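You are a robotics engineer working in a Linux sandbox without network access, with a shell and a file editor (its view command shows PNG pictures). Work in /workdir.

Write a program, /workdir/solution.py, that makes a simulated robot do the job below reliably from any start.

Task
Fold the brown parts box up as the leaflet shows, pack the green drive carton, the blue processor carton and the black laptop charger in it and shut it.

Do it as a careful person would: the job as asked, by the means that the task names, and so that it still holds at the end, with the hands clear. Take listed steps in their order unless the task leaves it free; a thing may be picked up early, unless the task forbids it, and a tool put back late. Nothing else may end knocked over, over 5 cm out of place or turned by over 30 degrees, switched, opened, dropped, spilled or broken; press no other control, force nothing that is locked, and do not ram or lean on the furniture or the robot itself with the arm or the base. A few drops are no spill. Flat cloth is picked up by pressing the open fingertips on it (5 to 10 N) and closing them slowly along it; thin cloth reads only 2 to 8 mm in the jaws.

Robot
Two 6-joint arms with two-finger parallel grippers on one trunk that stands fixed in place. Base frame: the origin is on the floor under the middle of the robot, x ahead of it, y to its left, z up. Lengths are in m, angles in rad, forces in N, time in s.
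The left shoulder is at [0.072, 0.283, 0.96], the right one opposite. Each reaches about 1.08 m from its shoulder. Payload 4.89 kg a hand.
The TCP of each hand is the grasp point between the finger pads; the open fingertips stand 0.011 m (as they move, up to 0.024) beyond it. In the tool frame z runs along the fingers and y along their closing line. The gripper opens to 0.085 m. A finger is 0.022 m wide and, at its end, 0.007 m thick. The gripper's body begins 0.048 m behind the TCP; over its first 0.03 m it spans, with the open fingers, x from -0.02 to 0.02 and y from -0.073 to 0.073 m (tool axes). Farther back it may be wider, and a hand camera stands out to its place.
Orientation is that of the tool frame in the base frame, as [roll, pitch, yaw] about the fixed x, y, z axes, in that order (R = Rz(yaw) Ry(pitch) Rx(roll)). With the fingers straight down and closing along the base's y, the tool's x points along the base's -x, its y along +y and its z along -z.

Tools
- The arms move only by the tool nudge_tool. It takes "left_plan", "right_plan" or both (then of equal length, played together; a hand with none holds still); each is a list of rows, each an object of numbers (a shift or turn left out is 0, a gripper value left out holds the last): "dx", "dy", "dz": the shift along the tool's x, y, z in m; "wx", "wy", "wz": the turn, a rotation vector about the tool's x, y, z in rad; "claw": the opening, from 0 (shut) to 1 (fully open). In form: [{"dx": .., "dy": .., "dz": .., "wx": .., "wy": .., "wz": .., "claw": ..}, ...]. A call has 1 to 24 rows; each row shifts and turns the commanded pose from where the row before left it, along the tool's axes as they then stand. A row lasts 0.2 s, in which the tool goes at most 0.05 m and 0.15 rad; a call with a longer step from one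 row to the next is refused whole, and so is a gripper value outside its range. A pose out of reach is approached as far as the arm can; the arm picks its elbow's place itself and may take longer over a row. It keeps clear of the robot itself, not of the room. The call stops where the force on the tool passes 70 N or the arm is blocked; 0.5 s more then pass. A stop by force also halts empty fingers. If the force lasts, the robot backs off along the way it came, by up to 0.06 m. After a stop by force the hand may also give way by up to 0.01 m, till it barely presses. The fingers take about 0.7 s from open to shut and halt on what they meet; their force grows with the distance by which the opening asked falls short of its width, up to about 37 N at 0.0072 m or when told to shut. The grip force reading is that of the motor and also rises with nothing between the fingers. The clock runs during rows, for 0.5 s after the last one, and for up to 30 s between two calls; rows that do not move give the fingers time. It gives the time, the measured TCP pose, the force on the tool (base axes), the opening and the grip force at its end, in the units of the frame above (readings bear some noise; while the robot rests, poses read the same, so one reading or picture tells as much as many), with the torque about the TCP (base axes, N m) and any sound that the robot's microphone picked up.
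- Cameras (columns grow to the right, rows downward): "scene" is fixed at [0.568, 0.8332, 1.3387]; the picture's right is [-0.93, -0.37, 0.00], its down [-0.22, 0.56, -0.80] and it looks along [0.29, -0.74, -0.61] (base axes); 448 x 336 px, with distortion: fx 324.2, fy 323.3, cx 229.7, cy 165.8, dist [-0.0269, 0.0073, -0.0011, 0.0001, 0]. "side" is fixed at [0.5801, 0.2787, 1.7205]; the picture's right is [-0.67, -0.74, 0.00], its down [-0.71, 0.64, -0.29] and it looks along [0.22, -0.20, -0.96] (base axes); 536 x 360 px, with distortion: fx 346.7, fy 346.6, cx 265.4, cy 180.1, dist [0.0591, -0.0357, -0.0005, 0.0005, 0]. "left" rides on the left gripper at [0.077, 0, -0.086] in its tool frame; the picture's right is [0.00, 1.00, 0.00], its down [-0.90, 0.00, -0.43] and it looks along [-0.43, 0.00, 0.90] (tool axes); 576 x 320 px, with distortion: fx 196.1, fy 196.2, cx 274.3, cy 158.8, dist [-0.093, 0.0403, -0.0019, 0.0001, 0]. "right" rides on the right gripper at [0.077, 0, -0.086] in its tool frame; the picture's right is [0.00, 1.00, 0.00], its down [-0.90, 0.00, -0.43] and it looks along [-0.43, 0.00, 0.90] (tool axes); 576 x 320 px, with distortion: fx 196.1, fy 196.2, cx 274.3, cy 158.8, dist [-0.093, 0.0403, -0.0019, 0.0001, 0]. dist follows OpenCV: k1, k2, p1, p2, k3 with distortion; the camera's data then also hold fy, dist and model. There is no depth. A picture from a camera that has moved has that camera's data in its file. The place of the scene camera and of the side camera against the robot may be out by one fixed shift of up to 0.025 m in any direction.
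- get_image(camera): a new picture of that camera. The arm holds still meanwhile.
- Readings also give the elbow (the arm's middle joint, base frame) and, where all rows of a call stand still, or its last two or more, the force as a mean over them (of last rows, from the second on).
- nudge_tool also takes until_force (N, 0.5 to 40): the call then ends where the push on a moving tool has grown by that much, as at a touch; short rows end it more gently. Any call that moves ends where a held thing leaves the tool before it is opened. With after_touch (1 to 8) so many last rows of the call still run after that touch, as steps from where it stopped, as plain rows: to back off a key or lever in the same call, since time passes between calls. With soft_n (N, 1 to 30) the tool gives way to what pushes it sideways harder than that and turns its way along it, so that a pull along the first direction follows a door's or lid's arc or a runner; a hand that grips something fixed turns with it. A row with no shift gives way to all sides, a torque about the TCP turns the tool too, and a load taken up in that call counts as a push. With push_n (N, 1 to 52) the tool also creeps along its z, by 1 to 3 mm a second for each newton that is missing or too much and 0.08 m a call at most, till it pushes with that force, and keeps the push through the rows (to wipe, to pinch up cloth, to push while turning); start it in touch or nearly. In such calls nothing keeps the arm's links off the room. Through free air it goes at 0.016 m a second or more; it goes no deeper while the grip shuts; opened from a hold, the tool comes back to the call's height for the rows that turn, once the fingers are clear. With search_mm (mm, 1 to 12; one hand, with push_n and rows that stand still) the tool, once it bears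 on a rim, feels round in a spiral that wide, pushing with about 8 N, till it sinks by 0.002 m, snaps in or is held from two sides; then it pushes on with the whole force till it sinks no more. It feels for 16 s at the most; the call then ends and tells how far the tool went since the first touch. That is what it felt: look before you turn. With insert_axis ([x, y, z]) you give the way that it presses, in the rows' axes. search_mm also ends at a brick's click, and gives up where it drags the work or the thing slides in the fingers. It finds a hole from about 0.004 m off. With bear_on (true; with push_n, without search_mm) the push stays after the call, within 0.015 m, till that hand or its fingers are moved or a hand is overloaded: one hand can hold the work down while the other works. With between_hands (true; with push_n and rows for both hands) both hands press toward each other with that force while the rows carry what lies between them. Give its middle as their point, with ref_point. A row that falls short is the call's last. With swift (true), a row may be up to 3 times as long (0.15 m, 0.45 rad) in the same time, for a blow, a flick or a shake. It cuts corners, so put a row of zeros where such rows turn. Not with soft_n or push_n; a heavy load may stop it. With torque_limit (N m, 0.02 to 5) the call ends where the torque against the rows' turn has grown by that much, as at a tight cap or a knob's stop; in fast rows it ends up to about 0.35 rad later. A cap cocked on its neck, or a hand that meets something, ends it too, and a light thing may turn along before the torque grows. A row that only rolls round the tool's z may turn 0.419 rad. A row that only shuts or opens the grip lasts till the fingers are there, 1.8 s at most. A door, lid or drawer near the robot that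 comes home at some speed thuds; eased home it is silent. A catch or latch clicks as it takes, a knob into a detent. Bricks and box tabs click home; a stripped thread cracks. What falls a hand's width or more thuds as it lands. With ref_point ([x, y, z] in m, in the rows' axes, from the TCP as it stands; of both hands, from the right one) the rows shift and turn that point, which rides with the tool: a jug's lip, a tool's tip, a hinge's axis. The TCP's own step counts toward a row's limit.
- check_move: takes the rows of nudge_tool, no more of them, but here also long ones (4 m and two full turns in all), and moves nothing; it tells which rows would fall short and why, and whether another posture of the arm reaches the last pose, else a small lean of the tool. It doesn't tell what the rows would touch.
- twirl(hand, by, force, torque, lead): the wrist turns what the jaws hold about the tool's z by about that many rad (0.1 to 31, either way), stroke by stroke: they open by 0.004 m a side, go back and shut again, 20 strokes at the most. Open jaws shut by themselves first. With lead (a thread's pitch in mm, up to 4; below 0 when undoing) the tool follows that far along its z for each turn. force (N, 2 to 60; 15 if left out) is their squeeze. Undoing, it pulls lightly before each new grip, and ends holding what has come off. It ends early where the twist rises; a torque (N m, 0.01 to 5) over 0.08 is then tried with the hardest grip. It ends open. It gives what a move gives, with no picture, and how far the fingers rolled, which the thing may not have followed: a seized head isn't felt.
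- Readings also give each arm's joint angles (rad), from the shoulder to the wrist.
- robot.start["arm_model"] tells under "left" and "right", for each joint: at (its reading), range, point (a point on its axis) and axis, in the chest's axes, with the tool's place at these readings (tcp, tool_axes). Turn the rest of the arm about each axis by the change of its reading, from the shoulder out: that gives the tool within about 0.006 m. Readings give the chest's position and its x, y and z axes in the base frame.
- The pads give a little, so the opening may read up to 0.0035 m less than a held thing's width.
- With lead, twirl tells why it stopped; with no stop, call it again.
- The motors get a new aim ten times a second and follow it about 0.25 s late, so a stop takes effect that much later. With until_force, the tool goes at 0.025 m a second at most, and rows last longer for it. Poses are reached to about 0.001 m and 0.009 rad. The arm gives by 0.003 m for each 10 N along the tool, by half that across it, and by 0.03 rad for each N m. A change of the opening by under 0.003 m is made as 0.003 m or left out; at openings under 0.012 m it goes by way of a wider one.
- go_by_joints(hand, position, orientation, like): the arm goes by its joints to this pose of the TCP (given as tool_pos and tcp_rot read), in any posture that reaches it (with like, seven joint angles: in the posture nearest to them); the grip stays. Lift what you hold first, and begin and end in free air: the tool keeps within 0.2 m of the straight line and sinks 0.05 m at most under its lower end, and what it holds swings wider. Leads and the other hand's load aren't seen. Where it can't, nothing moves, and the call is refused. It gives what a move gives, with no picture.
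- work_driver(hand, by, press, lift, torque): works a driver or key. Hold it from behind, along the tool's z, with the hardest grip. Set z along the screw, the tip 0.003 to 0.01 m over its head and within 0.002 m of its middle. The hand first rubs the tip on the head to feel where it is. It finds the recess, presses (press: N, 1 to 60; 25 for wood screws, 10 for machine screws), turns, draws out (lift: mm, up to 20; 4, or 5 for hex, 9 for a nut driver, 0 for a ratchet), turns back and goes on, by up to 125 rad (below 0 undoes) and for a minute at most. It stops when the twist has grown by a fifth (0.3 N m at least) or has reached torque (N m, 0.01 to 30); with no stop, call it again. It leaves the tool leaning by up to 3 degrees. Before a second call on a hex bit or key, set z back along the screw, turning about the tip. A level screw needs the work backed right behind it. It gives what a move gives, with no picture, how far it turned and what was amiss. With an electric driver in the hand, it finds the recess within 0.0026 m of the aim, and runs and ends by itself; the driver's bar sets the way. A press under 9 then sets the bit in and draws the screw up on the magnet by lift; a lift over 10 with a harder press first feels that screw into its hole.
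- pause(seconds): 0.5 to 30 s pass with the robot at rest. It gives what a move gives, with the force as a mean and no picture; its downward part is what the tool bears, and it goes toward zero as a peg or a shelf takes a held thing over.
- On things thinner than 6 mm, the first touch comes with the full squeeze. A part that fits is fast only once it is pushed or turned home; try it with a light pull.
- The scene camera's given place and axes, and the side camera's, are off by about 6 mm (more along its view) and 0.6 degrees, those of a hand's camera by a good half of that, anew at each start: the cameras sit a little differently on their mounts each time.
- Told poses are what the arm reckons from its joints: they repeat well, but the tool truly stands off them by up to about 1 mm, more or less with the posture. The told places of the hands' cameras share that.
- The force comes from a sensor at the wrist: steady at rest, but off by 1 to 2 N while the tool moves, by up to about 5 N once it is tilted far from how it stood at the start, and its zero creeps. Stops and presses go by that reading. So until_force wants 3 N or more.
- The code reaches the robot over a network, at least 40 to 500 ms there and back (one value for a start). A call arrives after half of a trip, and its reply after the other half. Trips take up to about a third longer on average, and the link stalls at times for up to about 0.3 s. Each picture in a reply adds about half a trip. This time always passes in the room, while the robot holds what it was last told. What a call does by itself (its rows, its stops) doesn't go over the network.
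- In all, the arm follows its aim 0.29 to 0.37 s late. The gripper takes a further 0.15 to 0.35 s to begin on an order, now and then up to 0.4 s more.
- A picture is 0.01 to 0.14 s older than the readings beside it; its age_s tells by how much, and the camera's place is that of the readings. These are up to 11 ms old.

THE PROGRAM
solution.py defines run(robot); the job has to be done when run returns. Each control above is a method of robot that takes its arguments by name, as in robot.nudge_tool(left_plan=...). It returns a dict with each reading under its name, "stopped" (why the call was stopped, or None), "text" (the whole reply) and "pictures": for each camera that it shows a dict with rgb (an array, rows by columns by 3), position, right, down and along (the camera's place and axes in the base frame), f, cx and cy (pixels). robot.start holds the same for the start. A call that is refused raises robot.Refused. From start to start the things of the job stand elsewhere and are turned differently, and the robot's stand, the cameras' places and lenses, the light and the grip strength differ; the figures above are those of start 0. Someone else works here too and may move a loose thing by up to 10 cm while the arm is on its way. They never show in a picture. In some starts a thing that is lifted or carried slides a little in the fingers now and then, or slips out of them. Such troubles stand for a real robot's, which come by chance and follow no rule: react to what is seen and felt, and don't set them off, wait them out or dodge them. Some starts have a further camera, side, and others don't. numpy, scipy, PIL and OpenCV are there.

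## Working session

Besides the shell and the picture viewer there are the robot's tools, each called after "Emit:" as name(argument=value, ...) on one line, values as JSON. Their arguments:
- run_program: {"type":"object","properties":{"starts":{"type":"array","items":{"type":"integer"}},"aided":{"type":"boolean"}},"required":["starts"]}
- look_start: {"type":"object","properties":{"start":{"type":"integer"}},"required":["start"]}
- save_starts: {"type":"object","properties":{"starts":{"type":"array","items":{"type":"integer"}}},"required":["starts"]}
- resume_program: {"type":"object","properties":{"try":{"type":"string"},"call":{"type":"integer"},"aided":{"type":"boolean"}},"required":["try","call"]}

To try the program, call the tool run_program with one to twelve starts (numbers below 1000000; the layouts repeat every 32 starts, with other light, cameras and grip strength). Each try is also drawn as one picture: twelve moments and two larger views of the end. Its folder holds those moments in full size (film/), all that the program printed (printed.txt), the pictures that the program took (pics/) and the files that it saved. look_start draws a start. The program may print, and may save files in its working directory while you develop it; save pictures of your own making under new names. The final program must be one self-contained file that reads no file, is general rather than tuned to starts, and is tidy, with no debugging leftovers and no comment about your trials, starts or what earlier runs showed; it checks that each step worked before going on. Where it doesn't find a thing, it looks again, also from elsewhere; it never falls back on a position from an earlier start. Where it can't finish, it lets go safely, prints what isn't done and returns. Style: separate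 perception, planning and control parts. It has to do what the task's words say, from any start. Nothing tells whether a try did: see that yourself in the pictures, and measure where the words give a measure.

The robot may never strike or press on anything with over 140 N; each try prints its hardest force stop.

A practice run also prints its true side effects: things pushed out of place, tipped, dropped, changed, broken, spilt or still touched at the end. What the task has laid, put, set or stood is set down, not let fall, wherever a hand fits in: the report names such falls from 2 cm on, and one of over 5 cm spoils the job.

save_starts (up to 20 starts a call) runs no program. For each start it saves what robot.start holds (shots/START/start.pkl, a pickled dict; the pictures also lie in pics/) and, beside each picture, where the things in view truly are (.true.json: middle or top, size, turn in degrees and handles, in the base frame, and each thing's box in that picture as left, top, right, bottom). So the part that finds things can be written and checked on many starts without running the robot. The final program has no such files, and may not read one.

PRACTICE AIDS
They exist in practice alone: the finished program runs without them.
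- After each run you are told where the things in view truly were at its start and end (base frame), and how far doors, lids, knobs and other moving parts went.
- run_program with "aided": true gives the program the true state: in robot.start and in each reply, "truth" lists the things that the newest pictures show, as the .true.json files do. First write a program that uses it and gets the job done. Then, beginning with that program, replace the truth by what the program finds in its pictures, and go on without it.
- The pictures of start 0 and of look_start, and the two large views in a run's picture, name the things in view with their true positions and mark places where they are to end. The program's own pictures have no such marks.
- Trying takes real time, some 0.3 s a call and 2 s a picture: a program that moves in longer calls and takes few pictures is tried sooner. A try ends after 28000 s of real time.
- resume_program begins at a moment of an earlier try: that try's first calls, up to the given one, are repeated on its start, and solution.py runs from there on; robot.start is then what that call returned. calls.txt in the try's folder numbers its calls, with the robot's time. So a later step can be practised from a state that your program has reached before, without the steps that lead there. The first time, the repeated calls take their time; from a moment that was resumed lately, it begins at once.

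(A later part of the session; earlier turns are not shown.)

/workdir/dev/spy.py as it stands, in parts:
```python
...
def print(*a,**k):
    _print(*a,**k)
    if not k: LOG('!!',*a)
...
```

Emit:
run_program(starts=[869925,296995,373737,238892,284177,234516,894522,152670], aided=true)

```text
start 869925: the program ran to its end; ended at 1198 s after 521 calls; force stops 0; side effects: none; picture: runs/059_start869925/film.png
truly, at the start (base frame, m): brown parts box middle [0.77, 0.124, 0.741], turned -157.0 degrees; green drive carton middle [0.811, -0.252, 0.749], turned 66.0 degrees; brown parts box inside top [0.77, 0.122, 0.743], turned -157.0 degrees; blue processor carton middle [0.674, -0.224, 0.75], turned 155.0 degrees; black laptop charger middle [0.956, -0.229, 0.753], turned 14.0 degrees; brown parts box right front ear middle [0.622, 0.172, 0.741], turned to -0.0 degrees (shut 90.0, open 0.0); brown parts box inner wall middle [0.707, 0.271, 0.741], turned to -0.0 degrees (shut 90.0, open 0.0); brown parts box wall top middle [0.718, 0.244, 0.741], turned to -0.0 degrees (shut 90.0, open 0.0); brown parts box front wall middle [0.73, 0.218, 0.741], turned to -0.0 degrees (shut 90.0, open 0.0); brown parts box right side middle [0.662, 0.078, 0.741], turned to 0.0 degrees (shut 90.0, open 0.0); large fan rotor middle [0.91, -0.48, 0.961], turned to 0.0 degrees (shut 0.0, open 360.0); large case fan middle [0.91, -0.48, 0.96], turned -90.0 degrees; brown parts box left front ear middle [0.837, 0.264, 0.741], turned to -0.0 degrees (shut 90.0, open 0.0); brown parts box right lid wing middle [0.751, -0.104, 0.741], turned to 0.0 degrees (shut 90.0, open 0.0); dirty fan middle [0.66, 0.46, 0.752], turned -90.0 degrees; brown parts box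 right back ear middle [0.702, -0.016, 0.741], turned to 0.0 degrees (shut 90.0, open 0.0)
truly, at the end (base frame, m): brown parts box middle [0.687, 0.055, 0.741], turned 0.0 degrees; green drive carton middle [0.645, 0.054, 0.752], turned 90.0 degrees; brown parts box inside top [0.687, 0.056, 0.743], turned 0.0 degrees; blue processor carton middle [0.716, 0.086, 0.753], turned -180.0 degrees; black laptop charger middle [0.716, 0.026, 0.756], turned -180.0 degrees; brown parts box wall top middle [0.687, -0.019, 0.793], turned to 82.3 degrees (shut 90.0, open 0.0); brown parts box lid flap middle [0.687, -0.011, 0.772], turned to 87.6 degrees (shut 90.0, open 0.0); brown parts box front wall middle [0.687, -0.022, 0.767], turned to 89.5 degrees (shut 90.0, open 0.0); brown parts box inner wall middle [0.687, -0.015, 0.768], turned to 96.8 degrees (shut 90.0, open 0.0); brown parts box lid middle [0.687, 0.062, 0.793], turned to 92.1 degrees (shut 90.0, open 0.0); brown parts box left front ear middle [0.625, -0.019, 0.767], turned to 89.6 degrees (shut 90.0, open 0.0); brown parts box right front ear middle [0.749, -0.019, 0.766], turned to 89.6 degrees (shut 90.0, open 0.0); brown parts box right lid wing middle [0.773, 0.059, 0.773], turned to 92.2 degrees (shut 90.0, open 0.0); brown parts box left lid wing middle [0.601, 0.058, 0.773], turned to 92.1 degrees (shut 90.0, open 0.0); brown parts box right side middle [0.778, 0.055, 0.767], turned to 91.4 degrees (shut 90.0, open 0.0); brown parts box left side middle [0.596, 0.054, 0.767], turned to 90.6 degrees (shut 90.0, open 0.0)
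truly, parts that move: brown parts box right front ear turns from 90 (shut) to 0 (open) degrees: -0 at the start, -52 to 165.5 on the way, 89.6 at the end; brown parts box inner wall turns from 90 (shut) to 0 (open) degrees: -0 at the start, -0 to 110.4 on the way, 96.8 at the end; brown parts box wall top turns from 90 (shut) to 0 (open) degrees: -0 at the start, -0 to 98.8 on the way, 82.3 at the end; brown parts box front wall turns from 90 (shut) to 0 (open) degrees: -0 at the start, -0.1 to 91 on the way, 89.5 at the end; brown parts box right side turns from 90 (shut) to 0 (open) degrees: 0 at the start, 0 to 152.7 on the way, 91.4 at the end; large fan rotor turns from 0 (shut) to 360 (open) degrees: 0 at the start, 0 to 0 on the way, 0 at the end; brown parts box left front ear turns from 90 (shut) to 0 (open) degrees: -0 at the start, -46.4 to 160.8 on the way, 89.6 at the end; brown parts box right lid wing turns from 90 (shut) to 0 (open) degrees: 0 at the start, 0 to 154.1 on the way, 92.2 at the end
Trying again, as EXP drop green at y=-98.
Trying again, as EXP drop green at y=-87.
Trying again, as EXP drop blue at y=-65.
Trying again, as EXP drop blue at y=-102.
Trying again, as EXP drop black at y=-87.
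Trying again, as EXP drop black at y=-83.

start 296995: the program ran to its end; ended at 1028 s after 443 calls; force stops 0; side effects: none; picture: runs/059_start296995/film.png
truly, at the start (base frame, m): brown parts box middle [0.71, 0.208, 0.741], turned 10.0 degrees; green drive carton middle [0.714, -0.051, 0.749], turned -19.0 degrees; brown parts box inside top [0.709, 0.21, 0.743], turned 10.0 degrees; blue processor carton middle [0.657, -0.142, 0.75], turned 90.0 degrees; black laptop charger middle [0.844, -0.049, 0.753], turned 5.0 degrees; brown parts box back wall middle [0.692, 0.309, 0.741], turned to -0.0 degrees (shut 90.0, open 0.0); brown parts box lid middle [0.676, 0.405, 0.741], turned to -0.0 degrees (shut 90.0, open 0.0); brown parts box right lid wing middle [0.78, 0.426, 0.741], turned to 0.0 degrees (shut 90.0, open 0.0); brown parts box right back ear middle [0.808, 0.328, 0.741], turned to 0.0 degrees (shut 90.0, open 0.0); brown parts box left lid wing middle [0.571, 0.39, 0.741], turned to 0.0 degrees (shut 90.0, open 0.0); brown parts box lid flap middle [0.66, 0.496, 0.741], turned to 0.0 degrees (shut 90.0, open 0.0); brown parts box left back ear middle [0.577, 0.289, 0.741], turned to 0.0 degrees (shut 90.0, open 0.0); brown parts box right side middle [0.825, 0.228, 0.741], turned to 0.0 degrees (shut 90.0, open 0.0); brown parts box left side middle [0.594, 0.188, 0.741], turned to 0.0 degrees (shut 90.0, open 0.0); dirty fan middle [0.66, 0.61, 0.752], turned -90.0 degrees; brown parts box front wall middle [0.727, 0.107, 0.741], turned to -0.0 degrees (shut 90.0, open 0.0)
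truly, at the end (base frame, m): brown parts box middle [0.685, 0.126, 0.741], turned 0.0 degrees; green drive carton middle [0.644, 0.128, 0.752], turned 90.0 degrees; brown parts box inside top [0.685, 0.128, 0.743], turned 0.0 degrees; blue processor carton middle [0.715, 0.157, 0.753], turned 89.0 degrees; black laptop charger middle [0.713, 0.098, 0.756], turned 180.0 degrees; brown parts box wall top middle [0.685, 0.052, 0.793], turned to 80.0 degrees (shut 90.0, open 0.0); brown parts box lid flap middle [0.685, 0.061, 0.773], turned to 87.7 degrees (shut 90.0, open 0.0); brown parts box front wall middle [0.685, 0.049, 0.767], turned to 89.5 degrees (shut 90.0, open 0.0); brown parts box inner wall middle [0.685, 0.056, 0.769], turned to 99.1 degrees (shut 90.0, open 0.0); brown parts box lid middle [0.685, 0.133, 0.793], turned to 91.9 degrees (shut 90.0, open 0.0); brown parts box right front ear middle [0.747, 0.052, 0.767], turned to 89.6 degrees (shut 90.0, open 0.0); brown parts box left front ear middle [0.623, 0.053, 0.767], turned to 89.6 degrees (shut 90.0, open 0.0); brown parts box left lid wing middle [0.599, 0.13, 0.774], turned to 92.0 degrees (shut 90.0, open 0.0); brown parts box right side middle [0.777, 0.126, 0.767], turned to 90.3 degrees (shut 90.0, open 0.0); brown parts box left side middle [0.594, 0.126, 0.767], turned to 90.5 degrees (shut 90.0, open 0.0); brown parts box back wall middle [0.685, 0.204, 0.767], turned to 87.5 degrees (shut 90.0, open 0.0)
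truly, parts that move: brown parts box back wall turns from 90 (shut) to 0 (open) degrees: -0 at the start, -0 to 90.5 on the way, 87.5 at the end; brown parts box lid turns from 90 (shut) to 0 (open) degrees: -0 at the start, -0.7 to 92.2 on the way, 91.9 at the end; brown parts box right lid wing turns from 90 (shut) to 0 (open) degrees: 0 at the start, 0 to 153.3 on the way, 91.7 at the end; brown parts box right back ear turns from 90 (shut) to 0 (open) degrees: 0 at the start, -61.5 to 168.1 on the way, 90.7 at the end; brown parts box left lid wing turns from 90 (shut) to 0 (open) degrees: 0 at the start, -5.7 to 153.7 on the way, 92 at the end; brown parts box lid flap turns from 90 (shut) to 0 (open) degrees: 0 at the start, 0 to 136.6 on the way, 87.7 at the end; brown parts box left back ear turns from 90 (shut) to 0 (open) degrees: 0 at the start, -52 to 165.8 on the way, 92 at the end; brown parts box right side turns from 90 (shut) to 0 (open) degrees: 0 at the start, 0 to 155.6 on the way, 90.3 at the end
Trying again, as EXP drop green at y=-101.
Trying again, as EXP drop green at y=-98.
Trying again, as EXP drop blue at y=-102.
Trying again, as the thing slipped out of the fingers.
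Trying again, as EXP drop black at y=-104.

start 373737: the program ran to its end; ended at 1197 s after 492 calls; force stops 0; side effects: none; picture: runs/059_start373737/film.png
truly, at the start (base frame, m): brown parts box middle [0.754, 0.135, 0.741], turned 5.0 degrees; green drive carton middle [0.766, -0.129, 0.749], turned -117.0 degrees; brown parts box inside top [0.754, 0.137, 0.743], turned 5.0 degrees; blue processor carton middle [0.646, -0.146, 0.75], turned -104.0 degrees; black laptop charger middle [0.919, -0.127, 0.753], turned 103.0 degrees; large fan rotor middle [0.91, -0.38, 0.961], turned to 0.0 degrees (shut 0.0, open 360.0); large case fan middle [0.91, -0.38, 0.96], turned -90.0 degrees; brown parts box inner wall middle [0.767, -0.024, 0.741], turned to -0.0 degrees (shut 90.0, open 0.0); brown parts box left back ear middle [0.63, 0.228, 0.741], turned to 0.0 degrees (shut 90.0, open 0.0); brown parts box left front ear middle [0.646, 0.024, 0.741], turned to -0.0 degrees (shut 90.0, open 0.0); brown parts box left lid wing middle [0.632, 0.329, 0.741], turned to 0.0 degrees (shut 90.0, open 0.0); brown parts box wall top middle [0.765, 0.005, 0.741], turned to -0.0 degrees (shut 90.0, open 0.0); brown parts box left side middle [0.637, 0.126, 0.741], turned to 0.0 degrees (shut 90.0, open 0.0); brown parts box front wall middle [0.762, 0.033, 0.741], turned to -0.0 degrees (shut 90.0, open 0.0); brown parts box back wall middle [0.746, 0.237, 0.741], turned to -0.0 degrees (shut 90.0, open 0.0); brown parts box lid middle [0.739, 0.334, 0.741], turned to 0.0 degrees (shut 90.0, open 0.0)
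truly, at the end (base frame, m): brown parts box middle [0.686, 0.119, 0.741], turned 0.0 degrees; green drive carton middle [0.644, 0.118, 0.752], turned -90.0 degrees; brown parts box inside top [0.686, 0.121, 0.743], turned 0.0 degrees; blue processor carton middle [0.714, 0.152, 0.753], turned -90.0 degrees; black laptop charger middle [0.714, 0.091, 0.756], turned 179.0 degrees; brown parts box wall top middle [0.686, 0.045, 0.793], turned to 81.2 degrees (shut 90.0, open 0.0); brown parts box lid flap middle [0.686, 0.054, 0.772], turned to 87.6 degrees (shut 90.0, open 0.0); brown parts box front wall middle [0.686, 0.042, 0.767], turned to 89.5 degrees (shut 90.0, open 0.0); brown parts box inner wall middle [0.686, 0.049, 0.768], turned to 97.9 degrees (shut 90.0, open 0.0); brown parts box lid middle [0.686, 0.126, 0.793], turned to 92.1 degrees (shut 90.0, open 0.0); brown parts box right front ear middle [0.748, 0.046, 0.767], turned to 89.6 degrees (shut 90.0, open 0.0); brown parts box left front ear middle [0.624, 0.045, 0.767], turned to 89.6 degrees (shut 90.0, open 0.0); brown parts box left lid wing middle [0.599, 0.122, 0.773], turned to 92.1 degrees (shut 90.0, open 0.0); brown parts box right lid wing middle [0.773, 0.123, 0.773], turned to 90.3 degrees (shut 90.0, open 0.0); brown parts box right side middle [0.777, 0.119, 0.767], turned to 90.6 degrees (shut 90.0, open 0.0); brown parts box left side middle [0.595, 0.119, 0.767], turned to 90.5 degrees (shut 90.0, open 0.0)
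truly, parts that move: large fan rotor turns from 0 (shut) to 360 (open) degrees: 0 at the start, 0 to 0 on the way, 0 at the end; brown parts box inner wall turns from 90 (shut) to 0 (open) degrees: -0 at the start, -0 to 110.9 on the way, 97.9 at the end; brown parts box left back ear turns from 90 (shut) to 0 (open) degrees: 0 at the start, -44 to 167.6 on the way, 90.9 at the end; brown parts box left front ear turns from 90 (shut) to 0 (open) degrees: -0 at the start, -44.1 to 163.9 on the way, 89.6 at the end; brown parts box left lid wing turns from 90 (shut) to 0 (open) degrees: 0 at the start, -3.9 to 154.7 on the way, 92.1 at the end; brown parts box wall top turns from 90 (shut) to 0 (open) degrees: -0 at the start, -0 to 98.6 on the way, 81.2 at the end; brown parts box left side turns from 90 (shut) to 0 (open) degrees: 0 at the start, -1.6 to 150.5 on the way, 90.5 at the end; brown parts box front wall turns from 90 (shut) to 0 (open) degrees: -0 at the start, -0 to 90.7 on the way, 89.5 at the end
Trying again, as EXP drop green at y=-62.
Trying again, as EXP drop green at y=-81.
Trying again, as the fingers don't get round the blue processor carton.
Trying again, as EXP drop blue at y=-71.
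Trying again, as EXP drop blue at y=-95.
Trying again, as EXP drop black at y=-105.
Trying again, as EXP drop black at y=-88.

start 238892: the program ran to its end; ended at 1300 s after 495 calls; force stops 0; side effects: none; picture: runs/059_start238892/film.png
truly, at the start (base frame, m): brown parts box middle [0.732, 0.151, 0.741], turned -3.0 degrees; green drive carton middle [0.796, -0.12, 0.749], turned -140.0 degrees; brown parts box inside top [0.732, 0.152, 0.743], turned -3.0 degrees; blue processor carton middle [0.662, -0.15, 0.75], turned 156.0 degrees; black laptop charger middle [0.909, -0.17, 0.753], turned -19.0 degrees; brown parts box left back ear middle [0.621, 0.259, 0.741], turned to 0.0 degrees (shut 90.0, open 0.0); brown parts box back wall middle [0.737, 0.253, 0.741], turned to -0.0 degrees (shut 90.0, open 0.0); brown parts box left lid wing middle [0.637, 0.359, 0.741], turned to 0.0 degrees (shut 90.0, open 0.0); brown parts box lid middle [0.743, 0.35, 0.741], turned to 0.0 degrees (shut 90.0, open 0.0); brown parts box left side middle [0.615, 0.157, 0.741], turned to 0.0 degrees (shut 90.0, open 0.0); brown parts box lid flap middle [0.748, 0.442, 0.741], turned to 0.0 degrees (shut 90.0, open 0.0); brown parts box right back ear middle [0.854, 0.246, 0.741], turned to 0.0 degrees (shut 90.0, open 0.0); brown parts box right lid wing middle [0.849, 0.347, 0.741], turned to 0.0 degrees (shut 90.0, open 0.0); brown parts box left front ear middle [0.609, 0.055, 0.741], turned to -0.0 degrees (shut 90.0, open 0.0); brown parts box right side middle [0.849, 0.144, 0.741], turned to 0.0 degrees (shut 90.0, open 0.0); brown parts box front wall middle [0.726, 0.049, 0.741], turned to -0.0 degrees (shut 90.0, open 0.0)
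truly, at the end (base frame, m): brown parts box middle [0.687, 0.116, 0.741], turned 0.0 degrees; green drive carton middle [0.646, 0.117, 0.752], turned -90.0 degrees; brown parts box inside top [0.687, 0.118, 0.743], turned 0.0 degrees; blue processor carton middle [0.716, 0.148, 0.753], turned 180.0 degrees; black laptop charger middle [0.715, 0.088, 0.756], turned -3.0 degrees; brown parts box wall top middle [0.687, 0.043, 0.793], turned to 80.1 degrees (shut 90.0, open 0.0); brown parts box lid flap middle [0.687, 0.051, 0.772], turned to 87.6 degrees (shut 90.0, open 0.0); brown parts box inner wall middle [0.687, 0.047, 0.769], turned to 99.0 degrees (shut 90.0, open 0.0); brown parts box front wall middle [0.687, 0.04, 0.767], turned to 89.5 degrees (shut 90.0, open 0.0); brown parts box lid middle [0.687, 0.123, 0.793], turned to 92.1 degrees (shut 90.0, open 0.0); brown parts box right front ear middle [0.75, 0.043, 0.767], turned to 89.6 degrees (shut 90.0, open 0.0); brown parts box left front ear middle [0.625, 0.043, 0.767], turned to 89.6 degrees (shut 90.0, open 0.0); brown parts box right lid wing middle [0.773, 0.121, 0.774], turned to 92.1 degrees (shut 90.0, open 0.0); brown parts box left lid wing middle [0.601, 0.12, 0.774], turned to 92.9 degrees (shut 90.0, open 0.0); brown parts box right side middle [0.779, 0.117, 0.767], turned to 89.9 degrees (shut 90.0, open 0.0); brown parts box left side middle [0.596, 0.116, 0.767], turned to 90.3 degrees (shut 90.0, open 0.0)
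truly, parts that move: brown parts box left back ear turns from 90 (shut) to 0 (open) degrees: 0 at the start, -47.7 to 164.7 on the way, 89.7 at the end; brown parts box back wall turns from 90 (shut) to 0 (open) degrees: -0 at the start, -0.1 to 90.5 on the way, 90.3 at the end; brown parts box left lid wing turns from 90 (shut) to 0 (open) degrees: 0 at the start, -4.8 to 155.2 on the way, 92.9 at the end; brown parts box lid turns from 90 (shut) to 0 (open) degrees: 0 at the start, -0.9 to 92.2 on the way, 92.1 at the end; brown parts box left side turns from 90 (shut) to 0 (open) degrees: 0 at the start, -2.3 to 151.5 on the way, 90.3 at the end; brown parts box lid flap turns from 90 (shut) to 0 (open) degrees: 0 at the start, 0 to 136.4 on the way, 87.6 at the end; brown parts box right back ear turns from 90 (shut) to 0 (open) degrees: 0 at the start, -53.8 to 165.8 on the way, 90 at the end; brown parts box right lid wing turns from 90 (shut) to 0 (open) degrees: 0 at the start, 0 to 154 on the way, 92.1 at the end
Trying again, as EXP drop green at y=-92.
Trying again, as EXP drop green at y=-78.
Trying again, as EXP drop blue at y=-79.
Trying again, as EXP drop black at y=-73.
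Trying again, as EXP drop black at y=-121.

start 284177: the program ran to its end; ended at 1299 s after 524 calls; force stops 0; side effects: none; picture: runs/059_start284177/film.png
truly, at the start (base frame, m): brown parts box middle [0.727, 0.163, 0.741], turned 30.0 degrees; green drive carton middle [0.617, -0.14, 0.749], turned 107.0 degrees; brown parts box inside top [0.726, 0.164, 0.743], turned 30.0 degrees; blue processor carton middle [0.712, -0.175, 0.75], turned -3.0 degrees; black laptop charger middle [0.89, -0.151, 0.753], turned 95.0 degrees; large fan rotor middle [0.91, -0.38, 0.961], turned to 0.0 degrees (shut 0.0, open 360.0); large case fan middle [0.91, -0.38, 0.96], turned -90.0 degrees; brown parts box left back ear middle [0.575, 0.192, 0.741], turned to 0.0 degrees (shut 90.0, open 0.0); brown parts box left lid wing middle [0.533, 0.284, 0.741], turned to 0.0 degrees (shut 90.0, open 0.0); brown parts box left side middle [0.626, 0.104, 0.741], turned to 0.0 degrees (shut 90.0, open 0.0); brown parts box back wall middle [0.675, 0.251, 0.741], turned to -0.0 degrees (shut 90.0, open 0.0); brown parts box lid middle [0.626, 0.335, 0.741], turned to -0.0 degrees (shut 90.0, open 0.0); small fan rotor middle [0.91, -0.52, 0.961], turned to 0.0 degrees (shut 0.0, open 360.0); small case fan middle [0.91, -0.52, 0.96], turned -90.0 degrees; brown parts box left front ear middle [0.678, 0.015, 0.741], turned to -0.0 degrees (shut 90.0, open 0.0); brown parts box lid flap middle [0.58, 0.415, 0.741], turned to 0.0 degrees (shut 90.0, open 0.0)
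truly, at the end (base frame, m): brown parts box middle [0.686, 0.111, 0.741], turned 0.0 degrees; green drive carton middle [0.644, 0.112, 0.752], turned 89.0 degrees; brown parts box inside top [0.686, 0.113, 0.743], turned 0.0 degrees; blue processor carton middle [0.715, 0.143, 0.753], turned -1.0 degrees; black laptop charger middle [0.713, 0.082, 0.756], turned 179.0 degrees; brown parts box wall top middle [0.685, 0.038, 0.793], turned to 80.0 degrees (shut 90.0, open 0.0); brown parts box lid flap middle [0.685, 0.046, 0.772], turned to 87.7 degrees (shut 90.0, open 0.0); brown parts box front wall middle [0.685, 0.034, 0.767], turned to 89.5 degrees (shut 90.0, open 0.0); brown parts box inner wall middle [0.685, 0.041, 0.769], turned to 99.0 degrees (shut 90.0, open 0.0); brown parts box lid middle [0.686, 0.118, 0.793], turned to 92.0 degrees (shut 90.0, open 0.0); brown parts box right front ear middle [0.747, 0.037, 0.767], turned to 89.6 degrees (shut 90.0, open 0.0); brown parts box left front ear middle [0.623, 0.038, 0.767], turned to 89.6 degrees (shut 90.0, open 0.0); brown parts box left lid wing middle [0.599, 0.116, 0.774], turned to 92.6 degrees (shut 90.0, open 0.0); brown parts box right lid wing middle [0.772, 0.114, 0.774], turned to 90.6 degrees (shut 90.0, open 0.0); brown parts box right side middle [0.777, 0.11, 0.767], turned to 90.6 degrees (shut 90.0, open 0.0); brown parts box left side middle [0.594, 0.112, 0.767], turned to 90.7 degrees (shut 90.0, open 0.0)
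truly, parts that move: large fan rotor turns from 0 (shut) to 360 (open) degrees: 0 at the start, 0 to 0 on the way, 0 at the end; brown parts box left back ear turns from 90 (shut) to 0 (open) degrees: 0 at the start, -45.4 to 168 on the way, 90.5 at the end; brown parts box left lid wing turns from 90 (shut) to 0 (open) degrees: 0 at the start, -3.8 to 154.7 on the way, 92.6 at the end; brown parts box left side turns from 90 (shut) to 0 (open) degrees: 0 at the start, -2.2 to 150.9 on the way, 90.7 at the end; brown parts box back wall turns from 90 (shut) to 0 (open) degrees: -0 at the start, -0 to 90.5 on the way, 90.3 at the end; brown parts box lid turns from 90 (shut) to 0 (open) degrees: -0 at the start, -0.6 to 92.2 on the way, 92 at the end; small fan rotor turns from 0 (shut) to 360 (open) degrees: 0 at the start, 0 to 0 on the way, 0 at the end; brown parts box left front ear turns from 90 (shut) to 0 (open) degrees: -0 at the start, -45.4 to 161.4 on the way, 89.6 at the end
Trying again, as EXP drop green at y=-79.
Trying again, as the fingers don't get round the green drive carton.
Trying again, as the thing slipped out of the fingers.
Trying again, as EXP drop green at y=-127.
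Trying again, as EXP drop blue at y=-82.
Trying again, as EXP drop blue at y=-121.
Trying again, as EXP drop black at y=-129.
Trying again, as EXP drop black at y=-66.

start 234516: the program ran to its end; ended at 1056 s after 455 calls; force stops 0; side effects: none; picture: runs/059_start234516/film.png
truly, at the start (base frame, m): brown parts box middle [0.764, 0.114, 0.741], turned 17.0 degrees; green drive carton middle [0.689, -0.139, 0.749], turned 159.0 degrees; brown parts box inside top [0.764, 0.115, 0.743], turned 17.0 degrees; blue processor carton middle [0.908, -0.082, 0.75], turned 29.0 degrees; black laptop charger middle [0.904, -0.159, 0.753], turned 3.0 degrees; large fan rotor middle [0.91, -0.38, 0.961], turned to 0.0 degrees (shut 0.0, open 360.0); large case fan middle [0.91, -0.38, 0.96], turned -90.0 degrees; small fan rotor middle [0.91, -0.52, 0.961], turned to 0.0 degrees (shut 0.0, open 360.0); small case fan middle [0.91, -0.52, 0.96], turned -90.0 degrees; brown parts box left back ear middle [0.623, 0.177, 0.741], turned to 0.0 degrees (shut 90.0, open 0.0); brown parts box left lid wing middle [0.604, 0.277, 0.741], turned to 0.0 degrees (shut 90.0, open 0.0); brown parts box left side middle [0.652, 0.08, 0.741], turned to 0.0 degrees (shut 90.0, open 0.0); brown parts box back wall middle [0.735, 0.212, 0.741], turned to -0.0 degrees (shut 90.0, open 0.0); brown parts box lid middle [0.707, 0.305, 0.741], turned to 0.0 degrees (shut 90.0, open 0.0); brown parts box left front ear middle [0.682, -0.018, 0.741], turned to -0.0 degrees (shut 90.0, open 0.0); brown parts box lid flap middle [0.68, 0.393, 0.741], turned to 0.0 degrees (shut 90.0, open 0.0)
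truly, at the end (base frame, m): brown parts box middle [0.687, 0.112, 0.741], turned 0.0 degrees; green drive carton middle [0.646, 0.115, 0.752], turned -91.0 degrees; brown parts box inside top [0.687, 0.114, 0.743], turned 0.0 degrees; blue processor carton middle [0.716, 0.144, 0.753], turned 89.0 degrees; black laptop charger middle [0.715, 0.084, 0.756], turned 179.0 degrees; brown parts box wall top middle [0.686, 0.039, 0.793], turned to 83.0 degrees (shut 90.0, open 0.0); brown parts box lid flap middle [0.686, 0.047, 0.772], turned to 87.6 degrees (shut 90.0, open 0.0); brown parts box front wall middle [0.686, 0.036, 0.767], turned to 89.5 degrees (shut 90.0, open 0.0); brown parts box inner wall middle [0.686, 0.043, 0.768], turned to 96.1 degrees (shut 90.0, open 0.0); brown parts box lid middle [0.687, 0.12, 0.793], turned to 92.0 degrees (shut 90.0, open 0.0); brown parts box left front ear middle [0.624, 0.04, 0.767], turned to 89.6 degrees (shut 90.0, open 0.0); brown parts box right front ear middle [0.748, 0.039, 0.767], turned to 89.6 degrees (shut 90.0, open 0.0); brown parts box left lid wing middle [0.601, 0.117, 0.774], turned to 92.6 degrees (shut 90.0, open 0.0); brown parts box right lid wing middle [0.773, 0.116, 0.774], turned to 90.9 degrees (shut 90.0, open 0.0); brown parts box left side middle [0.595, 0.113, 0.767], turned to 90.4 degrees (shut 90.0, open 0.0); brown parts box right side middle [0.778, 0.112, 0.767], turned to 90.6 degrees (shut 90.0, open 0.0)
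truly, parts that move: large fan rotor turns from 0 (shut) to 360 (open) degrees: 0 at the start, 0 to 0 on the way, 0 at the end; small fan rotor turns from 0 (shut) to 360 (open) degrees: 0 at the start, 0 to 0 on the way, 0 at the end; brown parts box left back ear turns from 90 (shut) to 0 (open) degrees: 0 at the start, -47.2 to 168.8 on the way, 90.4 at the end; brown parts box left lid wing turns from 90 (shut) to 0 (open) degrees: 0 at the start, -4.7 to 154.7 on the way, 92.6 at the end; brown parts box left side turns from 90 (shut) to 0 (open) degrees: 0 at the start, -2.5 to 151.3 on the way, 90.4 at the end; brown parts box back wall turns from 90 (shut) to 0 (open) degrees: -0 at the start, -0.1 to 90.5 on the way, 90.4 at the end; brown parts box lid turns from 90 (shut) to 0 (open) degrees: 0 at the start, -0.8 to 92.2 on the way, 92 at the end; brown parts box left front ear turns from 90 (shut) to 0 (open) degrees: -0 at the start, -47.2 to 161.3 on the way, 89.6 at the end
Trying again, as EXP drop green at y=-113.
Trying again, as EXP drop green at y=-104.
Trying again, as the fingers don't get round the green drive carton.
Trying again, as EXP drop black at y=-121.
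Trying again, as EXP drop black at y=-76.

start 894522: the program ran to its end; ended at 1213 s after 520 calls; force stops 0; side effects: blue processor carton was let fall 5 cm into its place; picture: runs/059_start894522/film.png
truly, at the start (base frame, m): brown parts box middle [0.765, 0.128, 0.741], turned -13.0 degrees; green drive carton middle [0.825, -0.148, 0.749], turned 141.0 degrees; brown parts box inside top [0.766, 0.129, 0.743], turned -13.0 degrees; blue processor carton middle [0.699, -0.105, 0.75], turned 30.0 degrees; black laptop charger middle [0.995, -0.103, 0.753], turned -61.0 degrees; large fan rotor middle [0.96, -0.38, 0.961], turned to 0.0 degrees (shut 0.0, open 360.0); large case fan middle [0.96, -0.38, 0.96], turned -90.0 degrees; brown parts box left lid wing middle [0.706, 0.349, 0.741], turned to 0.0 degrees (shut 90.0, open 0.0); brown parts box left back ear middle [0.674, 0.253, 0.741], turned to 0.0 degrees (shut 90.0, open 0.0); brown parts box inner wall middle [0.73, -0.028, 0.741], turned to -0.0 degrees (shut 90.0, open 0.0); brown parts box wall top middle [0.736, 0.0, 0.741], turned to -0.0 degrees (shut 90.0, open 0.0); brown parts box left side middle [0.651, 0.154, 0.741], turned to -0.0 degrees (shut 90.0, open 0.0); brown parts box lid middle [0.809, 0.322, 0.741], turned to 0.0 degrees (shut 90.0, open 0.0); brown parts box back wall middle [0.788, 0.227, 0.741], turned to -0.0 degrees (shut 90.0, open 0.0); brown parts box front wall middle [0.742, 0.028, 0.741], turned to -0.0 degrees (shut 90.0, open 0.0); brown parts box lid flap middle [0.83, 0.412, 0.741], turned to 0.0 degrees (shut 90.0, open 0.0)
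truly, at the end (base frame, m): brown parts box middle [0.735, 0.115, 0.741], turned 0.0 degrees; green drive carton middle [0.694, 0.118, 0.752], turned 90.0 degrees; brown parts box inside top [0.735, 0.117, 0.743], turned 0.0 degrees; blue processor carton middle [0.764, 0.149, 0.753], turned 0.0 degrees; black laptop charger middle [0.763, 0.088, 0.756], turned 180.0 degrees; brown parts box wall top middle [0.735, 0.042, 0.793], turned to 82.6 degrees (shut 90.0, open 0.0); brown parts box lid flap middle [0.735, 0.05, 0.773], turned to 87.6 degrees (shut 90.0, open 0.0); brown parts box front wall middle [0.735, 0.039, 0.767], turned to 89.5 degrees (shut 90.0, open 0.0); brown parts box inner wall middle [0.735, 0.046, 0.768], turned to 96.5 degrees (shut 90.0, open 0.0); brown parts box lid middle [0.735, 0.123, 0.793], turned to 92.0 degrees (shut 90.0, open 0.0); brown parts box right front ear middle [0.797, 0.042, 0.767], turned to 89.6 degrees (shut 90.0, open 0.0); brown parts box left front ear middle [0.673, 0.042, 0.767], turned to 89.6 degrees (shut 90.0, open 0.0); brown parts box left lid wing middle [0.649, 0.119, 0.774], turned to 92.3 degrees (shut 90.0, open 0.0); brown parts box right lid wing middle [0.822, 0.119, 0.774], turned to 91.2 degrees (shut 90.0, open 0.0); brown parts box right side middle [0.826, 0.115, 0.767], turned to 90.6 degrees (shut 90.0, open 0.0); brown parts box left side middle [0.644, 0.115, 0.767], turned to 90.5 degrees (shut 90.0, open 0.0)
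truly, parts that move: large fan rotor turns from 0 (shut) to 360 (open) degrees: 0 at the start, 0 to 0 on the way, 0 at the end; brown parts box left lid wing turns from 90 (shut) to 0 (open) degrees: 0 at the start, -4.7 to 154.3 on the way, 92.3 at the end; brown parts box left back ear turns from 90 (shut) to 0 (open) degrees: 0 at the start, -51.1 to 165.9 on the way, 89.5 at the end; brown parts box inner wall turns from 90 (shut) to 0 (open) degrees: -0 at the start, -0 to 109.6 on the way, 96.5 at the end; brown parts box wall top turns from 90 (shut) to 0 (open) degrees: -0 at the start, -0 to 98.7 on the way, 82.6 at the end; brown parts box left side turns from 90 (shut) to 0 (open) degrees: -0 at the start, -1.7 to 152.4 on the way, 90.5 at the end; brown parts box lid turns from 90 (shut) to 0 (open) degrees: 0 at the start, -0.8 to 92.2 on the way, 92 at the end; brown parts box back wall turns from 90 (shut) to 0 (open) degrees: -0 at the start, -0 to 90.5 on the way, 90.4 at the end
Trying again, as EXP drop green at y=-73.
Trying again, as EXP drop green at y=-104.
Trying again, as EXP drop blue at y=-114.
Trying again, as the blue processor carton has left the fingers.
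Trying again, as EXP drop blue at y=-70.
Trying again, as EXP drop black at y=-95.
Trying again, as EXP drop black at y=-86.

start 152670: the program ran to its end; ended at 1149 s after 499 calls; force stops 0; side effects: none; picture: runs/059_start152670/film.png
truly, at the start (base frame, m): brown parts box middle [0.792, 0.102, 0.741], turned -1.0 degrees; green drive carton middle [0.836, -0.16, 0.749], turned 72.0 degrees; brown parts box inside top [0.792, 0.104, 0.743], turned -1.0 degrees; blue processor carton middle [0.716, -0.152, 0.75], turned 17.0 degrees; black laptop charger middle [0.962, -0.099, 0.753], turned 86.0 degrees; brown parts box left back ear middle [0.678, 0.207, 0.741], turned to 0.0 degrees (shut 90.0, open 0.0); brown parts box left side middle [0.675, 0.106, 0.741], turned to 0.0 degrees (shut 90.0, open 0.0); brown parts box left lid wing middle [0.691, 0.308, 0.741], turned to 0.0 degrees (shut 90.0, open 0.0); large fan rotor middle [0.96, -0.38, 0.961], turned to 0.0 degrees (shut 0.0, open 360.0); large case fan middle [0.96, -0.38, 0.96], turned -90.0 degrees; brown parts box back wall middle [0.795, 0.205, 0.741], turned to -0.0 degrees (shut 90.0, open 0.0); brown parts box lid middle [0.797, 0.302, 0.741], turned to 0.0 degrees (shut 90.0, open 0.0); small fan rotor middle [0.96, -0.52, 0.961], turned to 0.0 degrees (shut 0.0, open 360.0); small case fan middle [0.96, -0.52, 0.96], turned -90.0 degrees; brown parts box left front ear middle [0.672, 0.003, 0.741], turned to -0.0 degrees (shut 90.0, open 0.0); brown parts box lid flap middle [0.799, 0.394, 0.741], turned to 0.0 degrees (shut 90.0, open 0.0)
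truly, at the end (base frame, m): brown parts box middle [0.736, 0.116, 0.741], turned 0.0 degrees; green drive carton middle [0.694, 0.116, 0.752], turned -90.0 degrees; brown parts box inside top [0.736, 0.118, 0.743], turned 0.0 degrees; blue processor carton middle [0.765, 0.147, 0.753], turned 90.0 degrees; black laptop charger middle [0.764, 0.089, 0.756], turned 178.0 degrees; brown parts box wall top middle [0.736, 0.043, 0.793], turned to 81.1 degrees (shut 90.0, open 0.0); brown parts box lid flap middle [0.736, 0.051, 0.773], turned to 87.7 degrees (shut 90.0, open 0.0); brown parts box front wall middle [0.736, 0.04, 0.767], turned to 89.5 degrees (shut 90.0, open 0.0); brown parts box inner wall middle [0.736, 0.047, 0.768], turned to 98.0 degrees (shut 90.0, open 0.0); brown parts box lid middle [0.736, 0.123, 0.793], turned to 91.9 degrees (shut 90.0, open 0.0); brown parts box left front ear middle [0.674, 0.043, 0.767], turned to 89.6 degrees (shut 90.0, open 0.0); brown parts box right front ear middle [0.798, 0.043, 0.767], turned to 89.6 degrees (shut 90.0, open 0.0); brown parts box left lid wing middle [0.65, 0.12, 0.774], turned to 92.0 degrees (shut 90.0, open 0.0); brown parts box right lid wing middle [0.823, 0.12, 0.774], turned to 90.5 degrees (shut 90.0, open 0.0); brown parts box left side middle [0.645, 0.116, 0.767], turned to 90.4 degrees (shut 90.0, open 0.0); brown parts box right side middle [0.827, 0.116, 0.767], turned to 90.5 degrees (shut 90.0, open 0.0)
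truly, parts that move: brown parts box left back ear turns from 90 (shut) to 0 (open) degrees: 0 at the start, -46.3 to 166.9 on the way, 89.9 at the end; brown parts box left side turns from 90 (shut) to 0 (open) degrees: 0 at the start, -2.5 to 151.1 on the way, 90.4 at the end; brown parts box left lid wing turns from 90 (shut) to 0 (open) degrees: 0 at the start, -4.7 to 154.8 on the way, 92 at the end; large fan rotor turns from 0 (shut) to 360 (open) degrees: 0 at the start, 0 to 0 on the way, 0 at the end; brown parts box back wall turns from 90 (shut) to 0 (open) degrees: -0 at the start, -0 to 90.5 on the way, 90.5 at the end; brown parts box lid turns from 90 (shut) to 0 (open) degrees: 0 at the start, -0.9 to 92.2 on the way, 91.9 at the end; small fan rotor turns from 0 (shut) to 360 (open) degrees: 0 at the start, 0 to 0 on the way, 0 at the end; brown parts box left front ear turns from 90 (shut) to 0 (open) degrees: -0 at the start, -46.3 to 162.5 on the way, 89.6 at the end
Trying again, as the right hand cannot reach there.
Trying again, as the right hand cannot reach there.
Trying again, as EXP drop blue at y=-114.
Trying again, as EXP drop blue at y=-91.
Trying again, as EXP drop black at y=-91.
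Trying again, as EXP drop black at y=-92.
```

```bash
cd /workdir; f=runs/059_start894522/log.txt; awk '/^== 18/,/^== 19/' $f | grep -v -E "^   fit|look_from|check_box|let_go" | cut -c1-150 | tail -52; echo ------; grep -B4 "cannot reach there" runs/059_start152670/log.txt | cut -c1-220; echo -----; awk '/^== 21/,0' runs/059_start296995/log.txt | tail -13 | cut -c1-150
```

```text
   find black q [0.91 0.00] [-0.4 0.2 -0.4]
   find blue q [0.86] [0.5 -0.6 -0.9]
#311 grip:503 R[11.4 -219.8 67.9]g75.1 
#312 grip:504 R[11.8 -220.0 12.2]g75.1 
#313 grip:505 R[11.9 -220.0 6.9]g54.7/7N 
#314 deliver:485 R[11.7 -220.1 56.5]g54.7/6N blue[12 -220 59 30 0] 
#315 carry:731 R[18.0 -80.3 82.6]g67.7 blue[18 -125 9 74 0] 
!! Trying again, as EXP drop blue at y=-114.
#321 pack:429 L[-1.5 340.0 220.9] 
   fallen blue 4 [17 -125 12] tilt 2 true [18 -125 9] tilt 0 2.2s
   find blue q [0.68] [0.9 0.7 -0.6]
#332 grip:503 R[16.9 -124.9 67.3]g75.1 
#333 grip:504 R[17.3 -124.8 12.5]g75.1 
#334 grip:505 R[17.4 -124.8 7.1]g54.4/5N 
#335 deliver:485 R[17.5 -125.1 57.3]g54.4/6N blue[17 -125 59 74 0] 
#336 carry:516 R[28.9 32.7 78.5]g52.4 blue[31 33 12 89 0] 
#337 set_down:521  stopped in row 1 (right hand): the held thing left the tool; the commanded pose is now the
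#338 set_down:521 R[28.2 32.9 81.8]g52.4 
!! Trying again, as the blue processor carton has left the fingers.
#344 pack:429 L[0.9 339.9 220.7] box[-1 -1 0 -0 0] 
   fallen blue 4 [30 33 15] tilt 4 true [31 32 12] tilt 0 2.3s
#353 grip:503 R[26.7 33.2 94.4]g66.3 
#354 grip:503 R[26.7 33.4 71.5]g66.3 
#355 grip:504 R[31.0 33.3 18.9]g66.3 
#356 grip:505 R[31.1 33.3 16.0]g54.7/6N 
#357 deliver:485 R[32.2 33.5 64.8][0.6 0.4 -1.6]g54.7/6N blue[32 32 61 89 0] 
#358 carry:516 R[13.2 -245.7 83.9][0.3 0.1 -1.4]g54.7/6N blue[12 -246 80 -0 2] 
#360 set_down:524 R[13.3 -245.5 12.9]g54.4/6N blue[12 -246 10 -0 0] stopped in row 17 (right hand): touch ies on the row's line, as far along as 
#361 set_down:528 R[12.9 -245.7 18.7]g75.1 
#362 set_down:529 R[12.7 -245.7 104.0]g75.1 
   fallen blue 4 [12 -246 12] tilt 3 true [12 -246 9] tilt 0 3.0s
   find blue q [0.88] [0.5 0.5 -0.7]
#373 grip:503 R[12.2 -244.5 67.3]g75.1 
#374 grip:504 R[11.4 -245.3 12.4]g75.1 
#375 grip:505 R[11.5 -245.3 7.2]g54.7/6N 
#376 deliver:485 R[11.3 -245.7 56.8][-0.3 0.5 -1.5]g54.7/6N blue[11 -246 59 -0 0] 
#377 carry:731 R[19.7 -41.7 81.3]g67.3 blue[31 -134 9 19 180] 
!! Trying again, as EXP drop blue at y=-70.
#383 pack:429 L[-0.1 340.3 220.3] 
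   fallen blue 4 [30 -134 11] tilt 2 true [30 -134 9] tilt 180 2.9s
   find blue q [0.85] [0.5 1.3 -1.0]
#394 grip:503 R[29.2 -133.6 67.2]g75.1 
#395 grip:504 R[29.5 -133.6 12.7][-1.0 -0.7 0.2]g75.1 
#396 grip:505 R[29.5 -133.6 7.4][-1.5 -0.3 0.4]g54.7/6N 
#397 deliver:485 R[29.4 -133.7 57.5][-1.4 -0.1 -0.7]g54.7/6N blue[29 -134 59 20 180] 
#398 carry:516 R[27.9 33.4 78.5]g54.7/6N blue[28 33 80 -0 180] 
#399 set_down:521 R[28.8 33.0 81.6]g54.7/6N blue[29 32 83 -0 180] 
#400 set_down:524 R[28.3 33.3 9.8]g54.4/6N blue[29 33 13 -0 180] stopped in row 16 (right hand): touch ies on the row's line, as far along as 
#401 set_down:528 R[27.3 32.5 12.0]g62.6 
#402 set_down:529 R[27.3 32.6 97.1]g62.6 
   find blue q [0.93] [-1.1 -1.2 -0.9]
== 19 pack the black laptop charger (t=964) bench [629.6 -219.9 740.6 -0.1] box [685.6 115.4 740.6 0.4]
------
#224 carry:516 R[153.2 -273.7 77.7]g39.5/6N green[154 -273 81 72 0] 
#226 set_down:524 R[153.6 -273.5 5.0][-0.3 -0.1 1.5]g39.5/6N green[154 -273 9 72 0] stopped in row 16 (right hand): touch ies on the row's line, as far along as 
#227 set_down:528 R[153.6 -273.5 8.8]g60.5 
#228 set_down:529 R[153.5 -273.1 93.5]g60.5 
!! Trying again, as the right hand cannot reach there.
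--
#252 carry:516 R[155.6 -273.2 78.2]g39.5/6N green[156 -274 81 72 0] 
#254 set_down:524 R[156.1 -273.4 5.7][0.4 0.2 1.3]g39.5/6N green[156 -274 9 72 0] stopped in row 16 (right hand): touch ies on the row's line, as far along as 
#255 set_down:528 R[155.2 -274.3 9.8][0.6 -0.1 1.1]g60.5 
#256 set_down:529 R[155.3 -273.8 94.7]g60.5 
!! Trying again, as the right hand cannot reach there.
-----
#431 shut:590 R[0.6 -64.4 81.7][-0.4 -1.8 -0.2] flap=112 
#432 shut:591 L[-0.0 -30.4 76.3][-0.5 2.0 1.4] R[0.5 -74.4 59.6][-0.8 -1.1 0.3] lid=78 flap=103 
#433 shut:593 R[-1.2 -127.3 124.9] flap=97 
#434 shut:594 L[-0.1 -38.2 52.1][-0.2 0.4 1.8] lid=92 flap=88 
#435 shut:595 L[-0.1 -38.3 51.8][-1.2 0.3 6.3] 
#437 shut:598  
#438 shut:599 L[-0.1 -39.2 58.8] 
#439 check_box:101 L[-0.5 -39.4 169.8] 
#440 check_box:101 R[-1.7 -127.4 169.9] 
#441 look_from:59 L[0.6 200.3 220.4]g85.3 R[-0.1 -110.2 200.3][0.6 -1.0 -1.2]g85.3 
   fit moved [0.2 -0.5 0.1] true [-1.6 0.6 0.2] sup 0.98 ns=89 fs=91 front=90 back=86 nw=91 fw=91 lid=99 0.3s
   fit moved [34.2 11.7 11.0] true [-37.1 -4.5 -10.7] sup 0.11 floor=155 ns=91 fs=101 front=114 back=152 nw=49 fw=126 lid=118 1.4s
== end t=1028 Ls=90 Rs=90 Lfe=90 Rfe=90 Lbe=92 Rbe=91 fw=90 wt=80 iw=99 bw=90 lid=92 flap=88 Lw=92 Rw=92
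```

```bash
cd /workdir; for f in runs/053*/log.txt runs/059*/log.txt; do grep -B7 "don't get round" $f | grep -E "grip:|find|!!" | cut -c1-170; done
```

```text
   find blue q [0.90] [1.4 -0.5 -0.2]
#248 grip:502 R[37.2 -265.1 67.0]g75.1 blue[-7 -228 9 6 0] 
#249 grip:503 R[38.4 -264.8 12.3]g75.1 
#250 grip:504 R[38.4 -264.8 6.6]g53.1 
#251 grip:507 R[38.4 -264.8 12.4]g75.1 
#252 grip:508 R[38.2 -264.6 67.6]g75.1 
!! Trying again, as the fingers don't get round the blue processor carton.
#280 grip:503 R[21.1 -141.1 81.5][0.8 -0.5 -1.0]g51.1 green[90 -173 9 -154 0] 
#281 grip:504 R[24.1 -108.6 30.3]g51.1 
#282 grip:505 R[23.7 -106.9 28.3]g37.2 
#283 grip:508 R[23.5 -108.0 30.1]g51.1 
#284 grip:509 R[20.7 -141.6 81.2]g51.1 
!! Trying again, as the fingers don't get round the green drive carton.
   find green q [0.89 0.89 0.89 0.52 0.31 0.26] [-1.1 0.1 -0.3]
#270 grip:503 R[46.0 -171.4 63.8]g60.5 
#271 grip:504 R[45.8 -170.4 18.3]g60.5 green[72 -222 9 2 0] stopped in row 11 (right hand): touch ies on the row's line, as far along as 
#272 grip:509 R[45.8 -170.5 63.2][0.7 0.4 -2.0]g60.5 
!! Trying again, as the fingers don't get round the green drive carton.
   find blue q [0.93] [0.9 0.7 -0.8]
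   find black q [0.84 0.00] [2.5 0.1 1.2]
   find blue q [0.88] [-0.1 -0.3 -0.8]
#327 grip:503 R[8.6 -261.0 67.5]g75.3 blue[84 -242 9 -107 0] 
#328 grip:504 R[8.7 -260.9 19.4]g75.3 stopped in row 12 (right hand): touch ies on the row's line, as far along as 
#329 grip:509 R[8.4 -261.2 67.4]g75.3 
!! Trying again, as the fingers don't get round the blue processor carton.
```

```bash
cd /workdir; for f in runs/059*/log.txt; do echo "$(dirname $f | cut -c10-): $(grep -E '^!!|^   fallen' $f | awk '/^!!/{w=($0~/EXP/)?"E":(($0~/slipped|left the/)?"SLIP":"");next} w!=""{sub(/.*true /,"");sub(/ [0-9.]+s$/,"");printf "%s%s; ",w,$0;w=""}')"; done; echo; for f in runs/0[345]*/log.txt; do r=$(grep -A12 -E '^!!.*(slipped out|left the fingers)' $f | grep -E '^   fallen' | head -1 | sed 's/.*true //'); [ -n "$r" ] && echo "$(dirname $f | cut -c6-) $r"; done; grep -B9 -m1 "cannot reach there" runs/059_start152670/log.txt | head -5 | cut -c1-260
```

```text
start152670: E[24 -112 10] tilt 0; E[10 -109 10] tilt 0; E[32 -105 13] tilt 0; E[25 -104 13] tilt 0; 
start234516: E[31 -123 9] tilt 0; E[24 -112 39] tilt 36; E[59 -126 13] tilt 0; E[-6 -164 13] tilt 180; 
start238892: E[51 -116 39] tilt 39; E[51 -110 40] tilt 38; E[20 -108 10] tilt 0; E[25 -177 13] tilt 180; E[13 -138 13] tilt 180; 
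start284177: E[23 -105 40] tilt 42; SLIP[74 -193 9] tilt 0; E[39 -115 38] tilt 35; E[79 -286 59] tilt 0; E[27 -135 10] tilt 180; E[66 -141 13] tilt 0; E[18 -216 13] tilt 0; 
start296995: E[56 -118 9] tilt 0; E[35 -113 38] tilt 36; E[21 -119 10] tilt 0; SLIP[20 -119 10] tilt 0; E[36 -140 13] tilt 180; 
start373737: E[26 -107 39] tilt 41; E[58 -113 37] tilt 38; E[14 -135 9] tilt 180; E[21 -141 9] tilt 0; E[0 -157 12] tilt 180; E[5 -154 12] tilt 0; 
start869925: E[53 -132 9] tilt 0; E[36 -119 36] tilt 34; E[8 -132 10] tilt 180; E[13 -122 10] tilt 180; E[-4 -178 13] tilt 180; E[-10 -154 13] tilt 0; 
start894522: E[129 -245 8] tilt 0; E[51 -116 37] tilt 35; E[18 -125 9] tilt 0; SLIP[31 32 12] tilt 0; E[30 -134 9] tilt 180; E[139 -99 12] tilt 0; E[165 -117 12] tilt 180; 

042_start7 [117 -231 13] tilt 0 3.0s
043_start7 [78 -113 9] tilt 0 2.6s
045_start13 [3 -161 13] tilt 0 1.9s
059_start284177 [74 -193 9] tilt 0 2.4s
059_start296995 [20 -119 10] tilt 0 2.1s
059_start894522 [31 32 12] tilt 0 2.3s
#219 grip:503 R[152.9 -273.2 64.4]g60.0 
#220 grip:504 R[153.2 -273.3 9.0]g60.0 
#221 grip:505 R[153.2 -273.3 5.3]g39.5/6N 
#222 deliver:485 R[153.6 -273.0 55.1]g39.5/5N green[154 -273 59 72 0] 
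#223 carry:731 R[109.8 -203.3 77.2]g39.5/6N green[110 -203 81 19 0] right hand out of reach, approached as far as the arm can: row 9 (row 9: joint 6 at its en
```

```bash
cd /workdir; python3 - <<'E'
import re,glob,numpy as np
H={'green':(18,6),'blue':(20,7),'black':(26,11)}; out=[]
for f in sorted(glob.glob('runs/04[069]*/log.txt')+glob.glob('runs/05[1379]*/log.txt')):
    for l in open(f):
        m=re.search(r'carry:\d+ R\[(\S+) (\S+) (\S+)\].*?(green|blue|black)\[(\S+) (\S+) (\S+) (\S+) (\S+)\]',l)
        if m and abs(float(m[1]))<60 and abs(float(m[2]))<40 and float(m[7])>40:
            h,g=H[m[4]]; t=float(m[9]); out.append((m[4],round(float(m[3])-g+h/2-float(m[7]),1),min(t,180-t)))
a=np.array([o[1:] for o in out]); print(len(a),np.percentile(a,[0,50,90,100],axis=0).T); print([o for o in out if o[1]>3 or o[2]>2])
E
```

```text
127 [[-1.2  0.2  1.3  6.3]
 [ 0.   0.   1.   3. ]]
[('blue', 5.5, 1.0), ('blue', 4.2, 1.0), ('blue', 4.2, 1.0), ('blue', 6.3, 3.0)]
```

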